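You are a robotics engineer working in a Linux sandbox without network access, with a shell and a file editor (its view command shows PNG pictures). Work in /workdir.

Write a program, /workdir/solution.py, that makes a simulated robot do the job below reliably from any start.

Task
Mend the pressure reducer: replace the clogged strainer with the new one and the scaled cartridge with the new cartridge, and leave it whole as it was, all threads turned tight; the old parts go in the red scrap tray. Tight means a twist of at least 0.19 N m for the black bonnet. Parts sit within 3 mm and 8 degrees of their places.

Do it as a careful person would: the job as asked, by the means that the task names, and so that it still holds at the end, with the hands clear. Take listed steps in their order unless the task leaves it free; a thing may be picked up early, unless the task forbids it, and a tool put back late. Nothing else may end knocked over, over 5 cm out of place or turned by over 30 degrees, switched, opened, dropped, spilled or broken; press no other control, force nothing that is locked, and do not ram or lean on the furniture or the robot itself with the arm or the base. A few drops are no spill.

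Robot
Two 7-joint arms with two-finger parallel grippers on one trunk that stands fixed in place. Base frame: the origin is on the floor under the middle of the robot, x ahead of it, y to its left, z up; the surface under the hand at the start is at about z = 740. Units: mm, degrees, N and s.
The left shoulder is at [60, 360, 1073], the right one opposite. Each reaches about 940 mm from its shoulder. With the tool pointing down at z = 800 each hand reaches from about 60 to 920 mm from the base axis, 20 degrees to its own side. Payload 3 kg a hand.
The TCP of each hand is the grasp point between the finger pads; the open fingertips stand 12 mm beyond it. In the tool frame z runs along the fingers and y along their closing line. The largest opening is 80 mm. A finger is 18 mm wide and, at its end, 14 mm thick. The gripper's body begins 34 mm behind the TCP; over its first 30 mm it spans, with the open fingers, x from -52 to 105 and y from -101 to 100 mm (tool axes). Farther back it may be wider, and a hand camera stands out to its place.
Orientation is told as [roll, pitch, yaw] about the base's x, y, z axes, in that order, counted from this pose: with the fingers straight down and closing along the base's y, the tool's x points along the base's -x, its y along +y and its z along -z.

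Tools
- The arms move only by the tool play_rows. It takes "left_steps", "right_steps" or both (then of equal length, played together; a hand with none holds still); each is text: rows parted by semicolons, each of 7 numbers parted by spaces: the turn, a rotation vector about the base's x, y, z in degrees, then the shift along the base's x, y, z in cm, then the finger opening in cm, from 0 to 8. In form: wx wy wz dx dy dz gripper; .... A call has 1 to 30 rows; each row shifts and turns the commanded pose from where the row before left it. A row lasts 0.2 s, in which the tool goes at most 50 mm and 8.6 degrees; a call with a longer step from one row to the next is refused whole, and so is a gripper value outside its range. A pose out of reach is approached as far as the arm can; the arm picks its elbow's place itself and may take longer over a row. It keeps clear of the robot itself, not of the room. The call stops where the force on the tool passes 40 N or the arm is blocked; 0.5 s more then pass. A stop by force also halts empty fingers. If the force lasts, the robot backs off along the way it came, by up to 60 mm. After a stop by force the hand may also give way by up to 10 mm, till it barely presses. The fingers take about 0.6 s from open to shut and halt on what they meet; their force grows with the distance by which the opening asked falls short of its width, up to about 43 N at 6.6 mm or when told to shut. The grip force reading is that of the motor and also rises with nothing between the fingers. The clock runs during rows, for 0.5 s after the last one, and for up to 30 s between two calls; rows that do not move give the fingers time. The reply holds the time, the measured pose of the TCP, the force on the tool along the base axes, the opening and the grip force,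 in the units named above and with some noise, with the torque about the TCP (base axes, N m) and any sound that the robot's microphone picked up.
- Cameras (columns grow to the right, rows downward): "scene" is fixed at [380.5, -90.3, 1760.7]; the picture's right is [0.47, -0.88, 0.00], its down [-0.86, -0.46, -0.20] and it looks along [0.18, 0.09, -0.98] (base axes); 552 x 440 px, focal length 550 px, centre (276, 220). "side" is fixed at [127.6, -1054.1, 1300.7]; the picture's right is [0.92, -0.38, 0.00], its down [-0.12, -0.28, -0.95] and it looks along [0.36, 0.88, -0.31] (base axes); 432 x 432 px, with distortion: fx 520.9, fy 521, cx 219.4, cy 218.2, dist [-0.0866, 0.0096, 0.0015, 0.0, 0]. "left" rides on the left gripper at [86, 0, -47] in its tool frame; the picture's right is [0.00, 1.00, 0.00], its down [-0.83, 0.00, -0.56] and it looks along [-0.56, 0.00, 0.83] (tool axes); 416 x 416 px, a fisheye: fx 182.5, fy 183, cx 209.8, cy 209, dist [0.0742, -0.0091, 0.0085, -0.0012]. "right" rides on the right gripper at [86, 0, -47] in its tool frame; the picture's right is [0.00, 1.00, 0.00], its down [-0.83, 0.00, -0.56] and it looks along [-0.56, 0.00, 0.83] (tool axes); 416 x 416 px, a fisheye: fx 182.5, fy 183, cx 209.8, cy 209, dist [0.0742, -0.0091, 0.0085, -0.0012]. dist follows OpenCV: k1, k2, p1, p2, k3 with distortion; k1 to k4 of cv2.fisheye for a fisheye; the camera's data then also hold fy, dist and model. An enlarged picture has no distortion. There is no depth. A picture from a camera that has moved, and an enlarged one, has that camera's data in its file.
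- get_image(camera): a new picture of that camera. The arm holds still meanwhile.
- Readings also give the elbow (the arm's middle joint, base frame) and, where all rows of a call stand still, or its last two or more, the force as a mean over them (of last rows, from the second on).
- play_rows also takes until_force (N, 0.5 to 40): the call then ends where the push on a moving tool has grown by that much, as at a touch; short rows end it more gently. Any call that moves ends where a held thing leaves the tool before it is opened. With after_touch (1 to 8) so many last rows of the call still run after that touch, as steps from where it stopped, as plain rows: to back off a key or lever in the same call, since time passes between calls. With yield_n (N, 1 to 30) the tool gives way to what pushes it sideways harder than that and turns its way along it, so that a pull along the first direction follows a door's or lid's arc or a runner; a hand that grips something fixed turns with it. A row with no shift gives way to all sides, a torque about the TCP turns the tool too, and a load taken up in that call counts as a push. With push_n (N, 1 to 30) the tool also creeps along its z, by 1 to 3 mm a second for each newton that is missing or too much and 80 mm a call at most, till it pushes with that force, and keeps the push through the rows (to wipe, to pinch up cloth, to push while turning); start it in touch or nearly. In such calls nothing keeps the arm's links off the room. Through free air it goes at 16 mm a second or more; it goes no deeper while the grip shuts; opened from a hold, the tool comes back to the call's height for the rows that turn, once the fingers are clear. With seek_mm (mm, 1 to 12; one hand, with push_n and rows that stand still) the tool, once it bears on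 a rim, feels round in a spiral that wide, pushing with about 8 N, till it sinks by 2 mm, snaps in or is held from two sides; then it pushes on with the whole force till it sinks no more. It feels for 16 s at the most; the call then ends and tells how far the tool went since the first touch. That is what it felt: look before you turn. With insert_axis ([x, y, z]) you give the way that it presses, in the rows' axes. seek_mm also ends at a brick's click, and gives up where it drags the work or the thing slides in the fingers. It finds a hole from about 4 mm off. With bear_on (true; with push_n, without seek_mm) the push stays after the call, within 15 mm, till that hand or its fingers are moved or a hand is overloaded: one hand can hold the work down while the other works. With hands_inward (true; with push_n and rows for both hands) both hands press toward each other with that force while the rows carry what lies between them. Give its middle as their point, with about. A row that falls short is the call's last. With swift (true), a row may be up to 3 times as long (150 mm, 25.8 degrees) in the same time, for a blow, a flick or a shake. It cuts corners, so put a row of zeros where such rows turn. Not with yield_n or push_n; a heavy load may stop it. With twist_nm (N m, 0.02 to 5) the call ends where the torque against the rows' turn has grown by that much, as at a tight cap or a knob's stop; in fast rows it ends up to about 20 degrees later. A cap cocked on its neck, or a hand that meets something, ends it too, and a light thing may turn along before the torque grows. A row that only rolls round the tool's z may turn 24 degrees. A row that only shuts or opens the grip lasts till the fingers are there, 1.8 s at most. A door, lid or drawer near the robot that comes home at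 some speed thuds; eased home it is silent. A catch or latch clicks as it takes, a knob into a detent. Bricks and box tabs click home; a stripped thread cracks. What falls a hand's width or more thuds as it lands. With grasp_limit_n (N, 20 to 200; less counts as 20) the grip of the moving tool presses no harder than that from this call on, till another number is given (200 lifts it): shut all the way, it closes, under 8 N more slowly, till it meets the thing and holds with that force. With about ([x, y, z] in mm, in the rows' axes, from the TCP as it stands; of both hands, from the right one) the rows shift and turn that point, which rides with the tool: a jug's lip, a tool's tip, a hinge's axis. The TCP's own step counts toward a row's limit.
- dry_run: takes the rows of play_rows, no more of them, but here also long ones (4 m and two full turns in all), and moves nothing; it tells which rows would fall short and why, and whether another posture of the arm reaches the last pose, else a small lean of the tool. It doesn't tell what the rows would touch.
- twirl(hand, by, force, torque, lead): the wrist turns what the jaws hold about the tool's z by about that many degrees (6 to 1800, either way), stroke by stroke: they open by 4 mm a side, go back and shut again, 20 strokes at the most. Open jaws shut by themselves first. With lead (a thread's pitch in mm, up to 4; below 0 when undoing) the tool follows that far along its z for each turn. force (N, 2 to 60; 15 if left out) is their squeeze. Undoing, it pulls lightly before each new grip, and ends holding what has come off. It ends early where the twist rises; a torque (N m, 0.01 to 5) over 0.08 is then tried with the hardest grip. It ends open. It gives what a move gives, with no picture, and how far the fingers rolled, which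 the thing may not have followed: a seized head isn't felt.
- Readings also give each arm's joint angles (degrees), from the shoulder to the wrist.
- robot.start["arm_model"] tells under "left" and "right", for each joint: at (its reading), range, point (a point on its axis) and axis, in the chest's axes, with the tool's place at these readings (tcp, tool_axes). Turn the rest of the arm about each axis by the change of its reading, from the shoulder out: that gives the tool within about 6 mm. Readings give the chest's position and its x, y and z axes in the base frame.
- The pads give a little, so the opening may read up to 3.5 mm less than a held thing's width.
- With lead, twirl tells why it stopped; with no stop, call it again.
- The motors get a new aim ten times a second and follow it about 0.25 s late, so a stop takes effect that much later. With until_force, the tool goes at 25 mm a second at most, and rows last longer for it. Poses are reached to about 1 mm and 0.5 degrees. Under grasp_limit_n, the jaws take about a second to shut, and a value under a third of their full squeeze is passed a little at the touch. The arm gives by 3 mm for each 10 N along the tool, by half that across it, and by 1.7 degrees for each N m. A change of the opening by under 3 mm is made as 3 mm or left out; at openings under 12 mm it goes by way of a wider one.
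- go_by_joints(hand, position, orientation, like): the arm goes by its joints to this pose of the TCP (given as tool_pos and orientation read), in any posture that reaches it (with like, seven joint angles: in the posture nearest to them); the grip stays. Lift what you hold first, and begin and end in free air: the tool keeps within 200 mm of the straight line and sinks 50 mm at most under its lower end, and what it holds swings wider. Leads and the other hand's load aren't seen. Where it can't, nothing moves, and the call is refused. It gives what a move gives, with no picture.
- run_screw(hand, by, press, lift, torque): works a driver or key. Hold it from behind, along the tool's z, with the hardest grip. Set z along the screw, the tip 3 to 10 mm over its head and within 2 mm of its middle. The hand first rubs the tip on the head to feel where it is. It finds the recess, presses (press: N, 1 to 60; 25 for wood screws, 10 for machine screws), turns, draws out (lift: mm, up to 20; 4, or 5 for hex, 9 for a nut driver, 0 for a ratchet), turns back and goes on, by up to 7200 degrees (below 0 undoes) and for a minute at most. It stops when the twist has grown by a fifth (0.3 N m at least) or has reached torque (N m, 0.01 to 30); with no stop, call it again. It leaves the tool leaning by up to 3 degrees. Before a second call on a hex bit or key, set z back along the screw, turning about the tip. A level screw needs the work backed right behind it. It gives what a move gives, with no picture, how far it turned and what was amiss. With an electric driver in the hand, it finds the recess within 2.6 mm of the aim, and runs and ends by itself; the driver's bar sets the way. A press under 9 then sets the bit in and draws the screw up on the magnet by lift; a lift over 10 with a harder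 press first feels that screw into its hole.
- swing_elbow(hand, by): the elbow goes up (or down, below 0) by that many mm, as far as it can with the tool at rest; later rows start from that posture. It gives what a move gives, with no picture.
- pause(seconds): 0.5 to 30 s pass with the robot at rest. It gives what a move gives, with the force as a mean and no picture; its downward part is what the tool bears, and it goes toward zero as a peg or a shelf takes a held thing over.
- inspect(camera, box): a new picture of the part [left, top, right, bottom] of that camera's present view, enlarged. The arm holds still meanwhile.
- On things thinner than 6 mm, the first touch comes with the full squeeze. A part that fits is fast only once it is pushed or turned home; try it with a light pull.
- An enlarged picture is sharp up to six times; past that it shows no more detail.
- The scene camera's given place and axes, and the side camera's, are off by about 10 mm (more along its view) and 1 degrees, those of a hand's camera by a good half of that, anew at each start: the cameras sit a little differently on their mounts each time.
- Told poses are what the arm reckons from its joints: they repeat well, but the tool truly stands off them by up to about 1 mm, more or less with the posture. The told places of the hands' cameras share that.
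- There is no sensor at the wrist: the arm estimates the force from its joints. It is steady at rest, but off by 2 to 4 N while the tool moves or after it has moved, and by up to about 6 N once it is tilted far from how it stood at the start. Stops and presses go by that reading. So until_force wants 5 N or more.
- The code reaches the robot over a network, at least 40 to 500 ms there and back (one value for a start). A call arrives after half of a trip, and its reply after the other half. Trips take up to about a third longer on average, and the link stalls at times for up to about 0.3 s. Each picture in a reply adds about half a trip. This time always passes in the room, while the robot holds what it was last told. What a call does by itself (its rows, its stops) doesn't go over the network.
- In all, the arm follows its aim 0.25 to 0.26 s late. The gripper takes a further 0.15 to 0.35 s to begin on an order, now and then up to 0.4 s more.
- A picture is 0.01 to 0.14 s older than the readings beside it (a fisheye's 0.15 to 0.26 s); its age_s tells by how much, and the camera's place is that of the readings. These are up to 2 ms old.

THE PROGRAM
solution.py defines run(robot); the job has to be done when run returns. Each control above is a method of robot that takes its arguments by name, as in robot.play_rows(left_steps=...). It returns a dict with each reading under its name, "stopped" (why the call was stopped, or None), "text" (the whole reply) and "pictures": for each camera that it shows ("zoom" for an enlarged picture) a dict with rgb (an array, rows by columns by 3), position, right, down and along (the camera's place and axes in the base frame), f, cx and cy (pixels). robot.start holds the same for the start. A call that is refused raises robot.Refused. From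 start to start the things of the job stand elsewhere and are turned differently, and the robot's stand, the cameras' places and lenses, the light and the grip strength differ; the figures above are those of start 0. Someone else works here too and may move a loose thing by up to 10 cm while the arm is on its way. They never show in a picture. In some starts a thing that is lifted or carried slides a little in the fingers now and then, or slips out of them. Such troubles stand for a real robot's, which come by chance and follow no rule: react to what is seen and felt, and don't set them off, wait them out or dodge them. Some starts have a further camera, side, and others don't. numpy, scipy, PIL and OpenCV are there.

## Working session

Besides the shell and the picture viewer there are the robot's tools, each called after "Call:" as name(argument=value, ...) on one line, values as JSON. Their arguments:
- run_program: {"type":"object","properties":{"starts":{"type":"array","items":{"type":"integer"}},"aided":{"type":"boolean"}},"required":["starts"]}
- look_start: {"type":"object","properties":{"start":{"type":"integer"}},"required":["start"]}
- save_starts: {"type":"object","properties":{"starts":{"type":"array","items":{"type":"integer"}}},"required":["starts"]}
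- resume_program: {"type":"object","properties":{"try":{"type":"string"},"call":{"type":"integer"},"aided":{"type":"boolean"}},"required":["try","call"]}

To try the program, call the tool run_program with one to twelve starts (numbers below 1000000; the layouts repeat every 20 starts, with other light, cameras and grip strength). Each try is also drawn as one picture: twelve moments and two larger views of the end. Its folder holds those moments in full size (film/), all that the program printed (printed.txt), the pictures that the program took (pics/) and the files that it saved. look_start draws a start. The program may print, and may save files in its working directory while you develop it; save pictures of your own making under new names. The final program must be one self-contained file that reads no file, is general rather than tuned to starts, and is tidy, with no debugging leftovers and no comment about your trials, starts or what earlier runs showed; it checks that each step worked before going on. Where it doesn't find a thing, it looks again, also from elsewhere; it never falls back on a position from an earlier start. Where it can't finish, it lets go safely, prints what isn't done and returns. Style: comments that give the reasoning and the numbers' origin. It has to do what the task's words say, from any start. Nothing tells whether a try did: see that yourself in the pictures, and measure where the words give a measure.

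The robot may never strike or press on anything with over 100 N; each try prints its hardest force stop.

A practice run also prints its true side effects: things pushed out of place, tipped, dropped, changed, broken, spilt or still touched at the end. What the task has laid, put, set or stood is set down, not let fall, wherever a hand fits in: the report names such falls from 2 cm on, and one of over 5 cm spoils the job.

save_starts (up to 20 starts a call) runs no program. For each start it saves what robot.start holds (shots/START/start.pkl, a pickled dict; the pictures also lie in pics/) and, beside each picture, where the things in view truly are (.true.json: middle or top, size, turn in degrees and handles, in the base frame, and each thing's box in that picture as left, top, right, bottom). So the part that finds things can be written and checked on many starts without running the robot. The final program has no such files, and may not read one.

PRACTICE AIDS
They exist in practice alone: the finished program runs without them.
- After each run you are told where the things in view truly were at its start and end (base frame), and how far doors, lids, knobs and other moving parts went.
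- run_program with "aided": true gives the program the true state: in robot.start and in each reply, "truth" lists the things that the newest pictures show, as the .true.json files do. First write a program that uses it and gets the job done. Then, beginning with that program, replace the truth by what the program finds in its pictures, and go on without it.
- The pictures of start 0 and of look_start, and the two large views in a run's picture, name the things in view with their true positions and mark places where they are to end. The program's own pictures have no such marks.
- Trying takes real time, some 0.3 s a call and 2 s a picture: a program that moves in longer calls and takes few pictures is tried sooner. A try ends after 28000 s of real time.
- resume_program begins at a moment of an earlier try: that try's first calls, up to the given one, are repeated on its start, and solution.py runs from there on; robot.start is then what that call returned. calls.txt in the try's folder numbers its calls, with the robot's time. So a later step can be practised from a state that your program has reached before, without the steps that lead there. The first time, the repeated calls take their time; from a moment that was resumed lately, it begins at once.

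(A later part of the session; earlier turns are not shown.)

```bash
    def go(self, pos=None, angles=None, step=20, swing=8, **options):
        pos = self.aim if pos is None else np.array(pos, float)
        angles = self.aim_angles if angles is None else np.array(angles, float)
        rows, at, rot = self.rows(pos, angles, step, swing)
        if self.play(rows, **options):
            return True
        self.aim, self.aim_angles, self.aim_rot = at, angles, rot
        if np.linalg.norm(self.pos - pos) > 8:
            raise Trouble('the arm fell short')
        return False

    def reaches(self, pos, angles):
        rows, _, _ = self.rows(pos, np.array(angles, float), 100, 30)
        return 'every row is in reach' in self.robot.dry_run(**self.steps(rows))['text']

    def grip(self, opening, **options):
        self.opening = opening
        self.play([[0] * 6], **options)


# -------------------------------------------------------------------------------------------- job

SURE = 0.35                       # a true fit scores over 0.45, and one on something else under 0.2
YAWS = np.arange(-55, 186, 15)    # the wrist turns that far at any place on the mat
SPARE = 7                         # the open fingers pass a part by this much on each side
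# From the valve: over it, where the camera has the whole mat in view, and then round about.
VANTAGES = [(86, 0, 300), (30, 0, 300), (60, -150, 300), (60, 150, 300), (110, -260, 320), (-30, -130, 280)]


class Job:
    def __init__(self, robot):
        self.robot, self.arm = robot, Arm(robot, 'right')
        self.mount, self.mat, self.last_wide, self.bench = np.zeros(6), None, None, None
        self.things = {}                    # all bodies whose place is known, but for the held one
        self.held, self.in_hand = None, None   # its name, and its body in tool axes

    # Looking

    def view(self, picture):
        return View(picture, self.mount, Hand(self.arm.pos, self.arm.rot, self.arm.gap), self.mat)

    def wide(self):
        picture = self.robot.get_image(camera='right')['pictures']['right']
        if self.bench is None:
            self.mat = mat_colour(picture)
        self.last_wide = self.view(picture)
        if self.bench:
            self.bench.add(self.last_wide)
        return self.last_wide

    def zoom(self, body, margin):
        """An enlarged view of the body. The camera rides on the hand, so an older view can aim it."""
        old = self.last_wide
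        points = (body.skin(97)[:, None] + margin * np.vstack([np.eye(3), -np.eye(3)])).reshape(-1, 3)
        uv = old.project(old.hand.pos + (points - self.arm.pos) @ self.arm.rot @ old.hand.rot.T)
        size = old.rgb.shape[0]
        side = int(np.clip(np.ptp(uv, axis=0).max(), size / 6, size * 0.6))
        left, top = (int(at) for at in np.clip((uv.min(0) + uv.max(0) - side) / 2, 0, size - side))
        return self.view(self.robot.inspect(camera='right', box=[left, top, left + side, top + side])['pictures']['zoom'])

    def carried(self):
        return self.in_hand.carried(self.arm.rot, self.arm.pos)

    def others(self, name):
        bodies = [body for other, body in self.things.items() if other != name]
        return bodies + [self.carried()] if self.held not in (None, name) else bodies

    def measure(self, name, span=(8, 8, 4), tilt=3):
        """Corrects the place of a thing from a close look. False if it doesn't show there."""
        guess = self.things[name]
        body, score = fit(self.zoom(guess, max(span) + 2), guess, self.others(name), np.diag(span), tilt)
        if score > SURE:
            self.things[name] = body
        return score > SURE

    def measure_held(self):
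        """Corrects how the part sits in the fingers. It can slide along the pads, but not across them."""
        guess, arm = self.carried(), self.arm
        view = self.zoom(guess, 10)
        for span, tilt in (((7, 2, 8), 3), ((12, 2, 14), 10)):
            body, score = fit(view, guess, self.others(self.held), arm.rot @ np.diag(span), tilt)
            if score > SURE:
                self.in_hand = body.carried(arm.rot.T, -arm.pos @ arm.rot)
                break
        return self.carried()

    def in_valve(self, body):
        return np.linalg.norm((body.foot - self.bench.centre)[:2]) < 12 and body.foot[2] > self.bench.level + 30

    def in_tray(self, body):
        return within(body.centre, *self.bench.tray, TRAY_HALF) > 8 and body.centre[2] < self.bench.level + 45

    def seated(self, name, raised=0):
        return Body(PARTS[name].solid, self.bench.centre + UP * (PARTS[name].seat + raised))

    def candidates(self, name, view):
        """Places where the part may be, the likeliest first: back on the valve, or anywhere on the bench."""
        part, bench = PARTS[name], self.bench
        if part.onto in self.things and self.in_valve(self.things[part.onto]) or part.onto == 'valve':
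            yield self.seated(name, 4)
        ground = bench.ground[bench.mat()[2] < 0]
        for body in self.others(name):
            ground = ground[~body.inside(ground * [1, 1, 0] + UP * body.centre[2])]
        yield from suggestions(view, part.solid, part.key, ground, [UP], 3)

    def find(self, name):
        """Looks for a part from where the hand is, and then from one vantage after another."""
        self.things.pop(name, None)
        for vantage in [None, *VANTAGES]:
            if vantage:
                self.travel(self.bench.centre + vantage, [0, 0, 0])
            view = self.wide()
            for guess in self.candidates(name, view):
                if (view.likeness(guess, self.others(name)) or 0) > 0.1:
                    self.things[name] = guess
                    if self.measure(name, (8, 8, 8)):
                        self.bench.vacate(self.things[name])
                        return
                    del self.things[name]
        raise GiveUp(f'the {name} is nowhere to be seen')

    def find_tray(self):
        for vantage in [None, *VANTAGES]:
            if vantage:
                self.travel(self.bench.centre + vantage, [0, 0, 0])
            self.bench.tray = fit_tray(self.wide(), self.bench.ground, self.others(None))
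            if self.bench.tray:
                return
        raise GiveUp('the scrap tray is nowhere to be seen')

    def glance(self):
        """Before the hand goes down: someone may have moved a loose part. Gives whether one was."""
        view, moved = self.wide(), False
        for name in PARTS:
            body = self.things.get(name)
            if body and not self.in_valve(body) and np.linalg.norm((body.centre - self.arm.pos)[:2]) < 160:
                likeness = view.likeness(body, self.others(name))
                if likeness is not None and likeness < 0.2 and not self.measure(name):
                    self.find(name)
                    moved = True
        return moved

    def find_bonnet(self):
        """From 340 mm up, above all that stands on the bench, over the middle and then to the sides."""
        ground = lattice(np.arange(300, 850, 4), np.arange(-500, 500, 4), [NOMINAL_BENCH + PARTS['bonnet'].seat])
        for x, y in ((620, -30), (560, 130), (560, -200), (700, 60)):
            self.arm.go([x, y, NOMINAL_BENCH + 340], [0, 0, 0], step=35)
            wide = self.wide()
            for guess in suggestions(wide, BONNET, 'black', ground, [UP], 3) if self.mat is not None else []:
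                view = self.zoom(guess, 20)
                body, score = fit(view, guess, [], frame(unit(guess.centre - view.eye)) @ np.diag([14, 14, 40]), 1)
                if score > SURE:
                    return view, body
        raise GiveUp('the pressure reducer is nowhere to be seen')

    def survey(self):
        """Finds the valve, and how the camera truly sits, by seeing the bonnet from many sides."""
        Arm(self.robot, 'left').go([400, 480, NOMINAL_BENCH + 410], [0, 0, 0], step=35)   # out of the way
        view, bonnet = self.find_bonnet()
        sightings = [(view, bonnet.centre)]
        # Turns tell the camera's place across the tool, leans along it. The last number is the distance.
        for *angles, away in ((0, 0, 0, 190), (0, 0, -50, 130), (30, 0, 0, 130), (-30, 0, 0, 130), (0, 0, 0, 85),
                              (0, 0, 60, 110), (0, 0, 120, 110), (0, 0, 180, 110)):
            self.arm.go(bonnet.centre - away * attitude(angles)[:, 2], angles)
            view = self.zoom(bonnet, 12)
            seen, score = fit(view, bonnet, [], np.diag([12, 12, 12]), 1)
            if score > SURE:
                sightings.append((view, seen.centre))
                self.mount, centre = calibrate(sightings)
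                bonnet = Body.about(BONNET, centre, UP)
        if len(sightings) < 7:
            raise GiveUp('the camera could not be calibrated')
        self.bench = bench = Bench(bonnet.foot - UP * PARTS['bonnet'].seat)
        self.things = {'bonnet': bonnet, 'valve': Body(VALVE, bench.centre + UP * VALVE_FOOT)}
        self.wide()
        self.arm.go(bench.centre + (0, 0, 300), [0, 0, 0])
        self.wide()
        self.arm.go(bench.centre + VANTAGES[0])
        view = self.wide()
        blue = bench.ground[sample(view.colour('blue'), view.project(bench.ground + UP * BASE_HEIGHT)) > 0.5]
        bench.pipe_heading = max(range(180), key=lambda heading: np.sum(within(blue, bench.centre, heading, BASE_HALF) > 0))
        self.things['pipes'] = Body.about(PIPES, bench.centre + UP * PIPES_HEIGHT, direction(90, bench.pipe_heading))
        # Nothing is taken apart unless all that the job needs is at hand.
        self.find_tray()
        self.find('new strainer')
        self.find('new cartridge')
        for name in ('spring plate', 'spring', 'slip ring', 'old cartridge', 'old strainer'):
            self.things[name] = self.seated(name)

    # Planning

    def shape(self, opening):
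        """The hand with what it holds, in tool axes."""
        hand = hand_shape(opening)
        return np.vstack([hand, self.in_hand.skin(61)]) if self.held else hand

    def room_for(self, body):
        """The room without the body itself, and without the valve's stack if it is part of that."""
        stacked = self.in_valve(body)
        return self.bench.room([other for other in self.things.values()
                                if other is not body and not (stacked and self.in_valve(other))])

    def ranked(self, poses, room, opening):
        """(clearance, place, angles) for each pose, the best first. Room counts most, then a short turn."""
        hand, now = hand_shape(opening), self.arm.aim_angles[2]
        rated = [(float(room.clearance(pos + hand @ attitude(angles).T)), pos, angles) for pos, angles in poses]
        return sorted(rated, key=lambda pose: 0.02 * abs(pose[2][2] - now) + 0.01 * abs(pose[2][2]) - pose[0])

    def grasps(self, name, body):
        """Poses in which the fingers straddle the part and end at its hold."""
        return [(body.foot + body.axis * (PARTS[name].hold + 12), np.array([0, 0, yaw])) for yaw in YAWS]

    def placings(self, foot):
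        """Poses that stand the held part upright on that point. A lean under 2 degrees is mere noise."""
        x, _, z = self.in_hand.axis
        lean = math.degrees(math.atan2(x, -z))
        lean = lean if abs(lean) > 2 else 0
        return [(foot - attitude([0, lean, yaw]) @ self.in_hand.foot, np.array([0, lean, yaw])) for yaw in YAWS]

    def parking_spot(self):
        """A bare place on the mat where the hand has room, and which leaves it room at the other parts."""
        name, bench = self.held, self.bench
        part, room = PARTS[name], bench.room(self.things.values())
        bare, whole, _ = bench.mat()
        inland, free = (ndimage.distance_transform_edt(area)[::4, ::4] * Room.CELL for area in (whole, bare))
        spots = bench.ground[::4, ::4]
        # Near the valve the way is short; far from the mat's edge nothing that slips rolls off the bench.
        merit = 0.1 * np.minimum(inland, 110) - 0.04 * np.linalg.norm(spots - bench.centre, axis=-1)
        usable = (free > part.solid.radius + 8) & (inland > 45)
        rated = []
        for spot, worth in sorted(zip(spots[usable], merit[usable]), key=lambda pair: -pair[1])[:250]:
            own = room.clearance(Body(part.solid, spot + UP).skin(61))
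            if own > 8:
                rated.append((min(own, self.ranked(self.placings(spot), room, part.width + 2 * SPARE)[0][0]) + worth, spot))
        if not rated:
            raise GiveUp(f'there is no room for the {name} on the mat')
        rated.sort(key=lambda pair: -pair[0])
        before = self.elbow_room([])
        costs = []
        for _, spot in rated[:80]:
            costs.append(np.sum(before - self.elbow_room([Body(part.solid, spot)])))
            if costs[-1] == 0:
                break
        return rated[np.argmin(costs)][1]

    def elbow_room(self, extra):
        """The clearance, up to 12 mm, at each loose part and in the tray, with extra bodies standing about."""
        wanted = [(name, body) for name, body in self.things.items() if name in PARTS and not self.in_valve(body)]
        wanted += [('old strainer', Body(PARTS['old strainer'].solid, end)) for end in self.tray_ends()]
        return np.array([min(12, self.ranked(self.grasps(name, body),
                                             self.bench.room([other for other in [*self.things.values(), *extra] if other is not body]),
                                             PARTS[name].width + 2 * SPARE)[0][0]) for name, body in wanted])

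    def tray_ends(self):
        """Two places 48 mm apart: the 38 mm parts then clear each other and the walls by 8 mm or more."""
        centre, heading = self.bench.tray
        return [centre + UP * TRAY_FLOOR + way * direction(90, heading) for way in (24, -24)]

    # Moving

    def travel(self, pos, angles):
        """Up, across and down, clearing all by 8 mm but no higher: what slips then falls the least."""
        arm, shape = self.arm, self.shape(max(self.arm.opening, self.arm.gap))
        start, end = np.array([*arm.aim[:2], 0, *arm.aim_angles]), np.array([*pos[:2], 0, *angles])
        room = self.bench.room(self.things.values())
        path = np.linspace(start, end, int(np.linalg.norm(end - start) / 4) + 2)
        height = max(room.rise(pose[:3] + shape @ attitude(pose[3:]).T)[3] + 8 for pose in path)
        height = max(height, arm.aim[2], pos[2])
        step = 12 if self.held else 30
        for corner, turned in (([*arm.aim[:2], height], arm.aim_angles), ([*pos[:2], height], angles), (pos, angles)):
            if np.linalg.norm(corner - arm.aim) + np.linalg.norm(turned - arm.aim_angles) > 0.5:
                arm.go(corner, turned, step)
        if self.held and not self.gripping():
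            raise Trouble('it slipped out')

    def gripping(self):
        """The fingers are told to go 8 mm past the part's width; the pads give by up to 3.5 mm."""
        return abs(self.arm.gap - PARTS[self.held].width + 1.5) < 3.5

    def hover(self, body, pos):
        """Over a grasp, with the fingertips 13 mm above the part and the camera far enough to see it whole."""
        return pos + UP * max(45, body.skin(61)[:, 2].max() + 25 - pos[2])

    def pick(self, name):
        arm, part = self.arm, PARTS[name]
        if name not in self.things:
            self.find(name)
        body = self.things[name]
        arm.opening = part.width + 2 * SPARE
        clearance, pos, angles = self.ranked(self.grasps(name, body), self.room_for(body), arm.opening)[0]
        if clearance < 0:
            raise GiveUp(f'there is no room for the hand at the {name}')
        self.travel(self.hover(body, pos), angles)
        if self.glance():
            raise Trouble('something has been moved')
        if not self.measure(name):
            del self.things[name]
            raise Trouble('it is not where it was')
        body = self.things[name]
        pos = next(place for place, turned in self.grasps(name, body) if np.allclose(turned, angles))
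        arm.go([*pos[:2], arm.aim[2]])
        if arm.go(pos, step=5, until_force=8):
            if arm.pos[2] > pos[2] + 2.5:
                raise Trouble('the fingers met something')
            arm.go(arm.pos + 1.2 * UP, angles)
        arm.grip(part.width - 8)
        self.held, self.in_hand = name, self.things.pop(name).carried(arm.rot.T, -arm.pos @ arm.rot)
        if not self.gripping():
            raise Trouble('the fingers missed it')

    def bring_over(self, foot):
        """Carries the held part to 12 mm above all that is under it at that point."""
        part = PARTS[self.held]
        target = Body(part.solid, foot)
        _, pos, angles = self.ranked(self.placings(foot), self.room_for(target), part.width + 2 * SPARE)[0]
        depth = max(0, self.bench.room(self.things.values()).rise(target.skin(23))[1])
        self.travel(pos + UP * (depth + 12), angles)

    def lower(self, foot):
        """Lowers the held part onto that point until it touches. Gives how far short it ended."""
        arm = self.arm
        self.measure_held()
        pos, angles = min(self.placings(foot), key=lambda pose: abs(pose[1][2] - arm.aim_angles[2]))
        pos = pos + arm.aim - arm.pos
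        arm.go([*pos[:2], arm.aim[2] - 7], angles, step=4)
        # At 7.5 mm a second the stop comes within 2 mm, or 6 N, of the touch.
        arm.go(pos - 3 * UP, step=1.5, until_force=6)
        return self.measure_held().foot[2] - foot[2]

    def release(self):
        """Lets go, rises, and looks how the part stands. Gives its body."""
        arm, name, body = self.arm, self.held, self.carried()
        arm.grip(PARTS[name].width + 2 * SPARE)
        self.held, self.things[name] = None, body
        arm.go(self.hover(body, arm.aim))
        if not self.measure(name, (6, 6, 6), 6):
            self.find(name)
        return self.things[name]

    def park(self):
        spot = self.parking_spot()
        self.bring_over(spot)
        if self.glance():
            raise Trouble('something has been moved')
        if self.lower(spot) > 4:
            raise Trouble('it met something on the way down')
        if self.in_valve(self.release()):
            raise Trouble('it is still in the valve')

    def scrap(self):
        for _ in range(4):
            there = [body.centre for body in self.things.values() if self.in_tray(body)]
            end = max(self.tray_ends(), key=lambda end: min([math.dist(end, at) for at in there],
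                                                           default=-math.dist(end, self.bench.centre)))
            self.bring_over(end + UP * TRAY_HEIGHT)
            self.find_tray()
            if not self.glance() and min(math.dist(end, now) for now in self.tray_ends()) < 8:
                break
        else:
            raise Trouble('the tray keeps moving')
        end = min(self.tray_ends(), key=lambda now: math.dist(end, now))
        self.bring_over(end)
        if self.lower(end) > 15:
            raise Trouble('it met something on the way down')
        if not self.in_tray(self.release()):
            raise Trouble('it is not in the tray')

    def install(self):
        name = self.held
        part = PARTS[name]
        seat = self.seated(name, THREAD_LENGTH * (name == 'bonnet')).foot
        self.bring_over(seat)
        # What guides it is seen from the same posture as the part, so the arm's own error drops out.
        self.measure(part.onto, (3, 3, 3), 1)
        guide = self.things[part.onto]
        foot = np.array([*(guide.foot + guide.axis * guide.solid.height)[:2], seat[2]])
        if self.lower(foot) > 1.8:
            self.arm.play([[0] * 6] * 5, push_n=5, seek_mm=2.5)
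            if self.measure_held().foot[2] > seat[2] + 1.8:
                raise Trouble('it does not go home')
        off = self.release().foot - seat
        if abs(off[2]) > 1.8 and name != 'bonnet' or np.linalg.norm(off[:2]) > 2.5 or self.things[name].tilt > 5:
            raise Trouble('it does not sit right')

    def regrip(self, yaw, opening, **options):
        arm = self.arm
        arm.grip(PARTS['bonnet'].width + 12)
        arm.go(angles=[0, 0, arm.aim_angles[2]])
        arm.go(angles=[0, 0, yaw], swing=22)
        arm.grip(opening, **options)

    def stroke(self, yaw, **options):
        """Turns the bonnet, following its thread."""
        arm = self.arm
        return arm.go(arm.aim + UP * THREAD_PITCH * (yaw - arm.aim_angles[2]) / 360, [0, 0, yaw], **options)

    def unscrew(self):
        """Turns the bonnet out as far as its height asks for; a light pull then tells that it is free."""
        arm, part = self.arm, PARTS['bonnet']
        loose = self.seated('bonnet', THREAD_LENGTH).foot[2]
        for _ in range(3):
            goal = arm.aim[2] + max(loose - self.measure_held().foot[2], 0) + 0.4
            while arm.aim[2] < goal:
                self.regrip(YAWS[0], part.width - 8)
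                self.stroke(YAWS[-1], swing=15)
            pos, angles = arm.aim, arm.aim_angles
            if not arm.go(pos + 10 * UP, step=2, until_force=10):
                return
            arm.go(pos, angles)
        raise GiveUp('the bonnet does not come off')

    def tighten(self):
        """Turns the bonnet home. Under a squeeze of 28 N the pads slip at 0.6 N m and so spare the thread."""
        arm = self.arm
        for _ in range(14):
            self.regrip(140, 0, grasp_limit_n=28)
            if self.stroke(-40, swing=12, twist_nm=0.3):
                # The twist is reckoned from the joints, so it is compared with that of the open hand.
                self.regrip(96, PARTS['bonnet'].width + 12)
                arm.go(angles=[0, 0, 90], swing=3)
                idle = arm.torque[2]
                arm.grip(0)
                twists = []
                for yaw in range(84, 47, -6):
                    arm.go(angles=[0, 0, yaw], swing=3)
                    twists.append(arm.torque[2] - idle)
                if np.median(twists) > 0.25 and self.measure_held().foot[2] < self.seated('bonnet', 1).foot[2]:
                    self.release()
                    return
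        raise GiveUp('the bonnet does not turn tight')

    def recover(self):
        """After a trouble: opens fingers that hold nothing, and rises."""
        arm = self.arm
        arm.stay()
        arm.read(self.robot.pause(seconds=2))
        if self.held and not self.gripping():
            self.held = None
        if not self.held:
            arm.grip(max(arm.opening, arm.gap + 20))
        arm.go(arm.aim + 30 * UP, step=10)

    def handle(self, name, *steps):
        """Takes the part and does the steps with it. A trouble starts that over."""
        for _ in range(8):
            try:
                if self.held != name:
                    self.pick(name)
                for step in steps:
                    step()
                return
            except Trouble as trouble:
                print(f'{name}: {trouble}')
                self.recover()
        raise GiveUp(f'the {name} keeps giving trouble')

    def free_bonnet(self):
        body = self.carried()
        if self.in_valve(body) and body.foot[2] < self.seated('bonnet', THREAD_LENGTH + 2).foot[2]:
            self.unscrew()

    def mend(self):
        self.survey()
        self.handle('bonnet', self.free_bonnet, self.park)
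        for name in ('spring plate', 'spring', 'slip ring'):
            self.handle(name, self.park)
        for name in ('old cartridge', 'old strainer'):
            self.handle(name, self.scrap)
        for name in ('new strainer', 'new cartridge', 'slip ring', 'spring', 'spring plate', 'bonnet'):
            self.handle(name, self.install)
        self.handle('bonnet', self.tighten)
        self.travel(self.bench.centre + VANTAGES[0], [0, 0, 0])


def run(robot):
    job = Job(robot)
    try:
        job.mend()
        print('Done.')
    except (GiveUp, Trouble) as reason:
        print(f'Not done: {reason}')
E
cat > dbg.py <<'E'


# ---- development only
import pickle, builtins, time, traceback
_log = open('log.txt', 'w')
_data = []
_truth = {}
_state = {}
TN = {'bonnet': 'black bonnet', 'spring': 'red valve spring', 'spring plate': 'brass spring plate', 'slip ring': 'yellow slip ring',
      'old cartridge': 'scaled cartridge', 'old strainer': 'clogged strainer', 'new strainer': 'new strainer', 'new cartridge': 'new cartridge'}
def log(*a):
    builtins.print('%6.1f' % _state.get('t', 0), *[np.round(x, 1) if isinstance(x, np.ndarray) else round(x, 2) if isinstance(x, float) else x for x in a], file=_log, flush=True)
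def print(*a):
    log('PRINT', *a); builtins.print(*a)
class Spy:
    def __init__(s, robot):
        s._r = robot; s.start = robot.start; s.Refused = robot.Refused; s.note(robot.start)
    def note(s, r):
        _state['t'] = r.get('time', _state.get('t', 0))
        for t in r.get('truth', []) or []: _truth[t['name']] = t
    def __getattr__(s, k):
        f = getattr(s._r, k)
        def call(**kw):
            r = f(**kw); s.note(r)
            if k in ('play_rows', 'pause'):
                extra = r['text'].split('chest axes')[1].split('\n')[1:]
                if extra: log('     >>', r['right_tool_pos'], r['right_orientation'], r['right_finger_gap'], r['right_wrist_force'], [e[:110] for e in extra])
            if k == 'dry_run': log('     dry', r['text'][:200])
            return r
        return call
def _wrap(cls, name, after=None, before=None):
    f = getattr(cls, name)
    def g(self, *a, **k):
        if before: before(self, *a, **k)
        t0 = time.process_time()
        r = f(self, *a, **k)
        _state['cpu'] = time.process_time() - t0
        if after: after(self, r, *a, **k)
        return r
    setattr(cls, name, g)
def _keep(job, view, pic):
    p = dict(pic); p['rgb'] = cv2.imencode('.png', p['rgb'])[1]
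    a = job.arm
    _data.append(dict(tag=_state.get('tag', ''), t=_state.get('t'), pic=p, pos=a.pos.copy(), rot=a.rot.copy(), gap=float(a.gap), truth=dict(_truth), mount=job.mount.copy(), mat=job.mat,
                      things={n: (b.foot, b.axis) for n, b in job.things.items()}, held=job.held, carried=(job.carried().foot, job.carried().axis) if job.held else None, fits=[]))
    view.index = len(_data) - 1
_wrap(Job, 'view', _keep)
_fit = fit
def fit(view, guess, others, span, tilt=0.01):
    b, sc = _fit(view, guess, others, span, tilt)
    n = [k for k, p in PARTS.items() if p.solid is guess.solid] or ['valve']
    t = _truth.get(TN.get(n[0]))
    log('    fit #%d' % view.index, n[0], 'sc', float(sc), 'foot', b.foot, 'tilt', round(b.tilt, 1), 'shift', b.centre - guess.centre,
        *(('err', b.centre - t['centre'], t['tilt']) if t else ()))
    _data[view.index]['fits'].append((n[0], guess.foot, guess.axis, b.foot, b.axis, sc))
    return b, sc
for _n in ('pick', 'find', 'park', 'scrap', 'install', 'tighten', 'unscrew', 'release', 'recover', 'lower', 'find_tray'):
    def _b(job, *a, _n=_n):
        _state['tag'] = '%s %s' % (_n, a[0] if a and isinstance(a[0], str) else job.held); log(_state['tag'].upper() if _n in ('pick', 'find', 'recover') else '  ' + _state['tag'], job.arm.pos, job.arm.angles, float(job.arm.gap))
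    _wrap(Job, _n, before=_b)
_wrap(Job, 'parking_spot', lambda job, r: log('  spot', r - job.bench.centre, 'cpu', _state['cpu']))
_wrap(Job, 'find_tray', lambda job, r: log('  tray', job.bench.tray.centre, float(job.bench.tray.heading % 180), *((_truth['scrap']['top'], (_truth['scrap']['yaw'] + 90) % 180) if 'scrap' in _truth else ())))
_wrap(Job, 'survey', lambda job, r: log('SURVEY', job.bench.centre, 'mount', np.round(job.mount, 2).tolist(), 'pipes', job.bench.pipe_heading))
_wrap(Job, 'lower', lambda job, r, *a: log('  short by', float(r)))
_wrap(Job, 'ranked', lambda job, r, *a: _state.update(rank=r[0] if r else None))
_wrap(Job, 'travel', before=lambda job, pos, angles: log('    travel', np.array(pos), np.array(angles), 'clear', _state.get('rank') and _state['rank'][0]))
_wrap(Arm, 'go', lambda arm, r, *a, **k: log('      twist', float(arm.torque[2])) if k.get('swing') == 3 else None)
_run = run
_Job = Job
def Job(robot):
    _state['job'] = _Job(robot); return _state['job']
def run(robot):
    try:
        _run(Spy(robot))
    except Exception:
        log(traceback.format_exc()); builtins.print(traceback.format_exc()[-600:])
    finally:
        j = _state['job']
        pickle.dump(_data, open('data.pkl', 'wb'))
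        if j.bench: pickle.dump(dict(centre=j.bench.centre, bare=j.bench.bare, heights=j.bench.room(j.things.values()).grown[..., 0]), open('bench.pkl', 'wb'))
        for n, t in TN.items():
            if t in _truth: log('END', n, _truth[t]['centre'], _truth[t]['tilt'])
E
cat > ../build.sh <<'E'
#!/bin/sh
cd /workdir/dev/src
if [ "$1" = clean ]; then cat p1.py p2.py > /workdir/solution.py; else cat p1.py p2.py dbg.py $1 > /workdir/solution.py; fi
cat p1.py p2.py > /workdir/dev/sol.py
python -m py_compile /workdir/solution.py && python -m pyflakes /workdir/dev/sol.py 2>/dev/null
E
chmod +x ../build.sh; ../build.sh; cd ..; python -c "import sol; print(len(sol.GRIPPER))"
```

```text
2204
```

Call:
run_program(starts=[2,14], aided=true)

```text
start 2: the program ran to its end; ended at 584 s after 355 calls; force stops 0; side effects: none; picture: runs/015_start2/film.png
truly, at the start (base frame, mm): new strainer middle [450.0, -10.0, 759.0], turned 8.0 degrees; new cartridge middle [617.0, -148.0, 769.0], turned 52.0 degrees; black bonnet middle [535.0, -35.0, 857.0], turned -90.0 degrees; scrap top [464.0, 152.0, 744.0], turned -99.0 degrees; red scrap tray middle [464.0, 152.0, 754.0], turned -99.0 degrees; bright copper tee middle [447.0, 286.0, 749.0], turned 175.0 degrees; red-handled ball valve middle [504.0, 349.0, 765.0], turned -84.0 degrees; long cut tube middle [592.0, 260.0, 754.0], turned 0.0 degrees
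truly, at the end (base frame, mm): new strainer middle [535.0, -34.0, 803.0], turned 8.0 degrees; new cartridge middle [534.0, -34.0, 818.0], turned 51.0 degrees; black bonnet middle [535.0, -35.0, 857.0], turned -26.0 degrees; clogged strainer middle [440.0, 156.0, 763.0], turned -180.0 degrees; scaled cartridge middle [489.0, 147.0, 773.0], turned -90.0 degrees; scrap top [465.0, 152.0, 744.0], turned -99.0 degrees; pressure reducer leaflet middle [828.0, -24.0, 873.0], turned -96.0 degrees; red scrap tray middle [465.0, 152.0, 754.0], turned -99.0 degrees; blue-handled ball valve middle [484.0, 562.0, 765.0], turned -98.0 degrees; bright end cap middle [444.0, 450.0, 747.0], turned 90.0 degrees; bright end cap middle [450.0, 505.0, 747.0], turned 90.0 degrees; long cut tube middle [640.0, 260.0, 754.0], turned 0.0 degrees; long cut tube middle [592.0, 260.0, 754.0], turned 0.0 degrees; bright end cap middle [452.0, 395.0, 747.0], turned 90.0 degrees; long cut tube middle [688.0, 260.0, 754.0], turned 0.0 degrees; bright copper elbow middle [517.0, 456.0, 749.0], turned 155.0 degrees
old cartridge: something has been moved
Done.

start 14: the program ran to its end; ended at 822 s after 483 calls; force stops 1, the hardest at 40 N; side effects: none; picture: runs/015_start14/film.png
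truly, at the start (base frame, mm): new strainer middle [595.0, -87.0, 759.0], turned -55.0 degrees; new cartridge middle [465.0, -176.0, 769.0], turned -95.0 degrees; black bonnet middle [485.0, -35.0, 857.0], turned -90.0 degrees; scrap top [438.0, 158.0, 744.0], turned -116.0 degrees; long cut tube middle [542.0, 260.0, 754.0], turned 0.0 degrees; red-handled ball valve middle [454.0, 349.0, 765.0], turned -84.0 degrees; long cut tube middle [590.0, 260.0, 754.0], turned 0.0 degrees; pressure reducer leaflet middle [795.0, -53.0, 873.0], turned -93.0 degrees
truly, at the end (base frame, mm): new strainer middle [485.0, -35.0, 803.0], turned -42.0 degrees; new cartridge middle [485.0, -35.0, 818.0], turned -76.0 degrees; black bonnet middle [485.0, -35.0, 857.0], turned -26.0 degrees; clogged strainer middle [414.0, 169.0, 763.0], turned -121.0 degrees; scaled cartridge middle [460.0, 148.0, 773.0], turned -90.0 degrees; scrap top [438.0, 158.0, 744.0], turned -116.0 degrees; pressure reducer leaflet middle [795.0, -53.0, 873.0], turned -93.0 degrees; red scrap tray middle [438.0, 158.0, 754.0], turned -116.0 degrees; blue-handled ball valve middle [434.0, 562.0, 765.0], turned -98.0 degrees; bright end cap middle [400.0, 505.0, 747.0], turned 90.0 degrees; bright end cap middle [394.0, 450.0, 747.0], turned 90.0 degrees; bright copper elbow middle [467.0, 456.0, 749.0], turned 155.0 degrees; bright end cap middle [402.0, 395.0, 747.0], turned 90.0 degrees; red-handled ball valve middle [454.0, 349.0, 765.0], turned -84.0 degrees; long cut tube middle [590.0, 260.0, 754.0], turned 0.0 degrees; long cut tube middle [542.0, 260.0, 754.0], turned 0.0 degrees
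spring: it does not sit right
spring: it does not sit right
spring: it does not sit right
spring: it does not sit right
spring: it does not sit right
spring: it does not sit right
bonnet: stopped in row 24 (right hand): the force on the tool passed its limit at 40 N (the readings are from after the stop)
Done.
```

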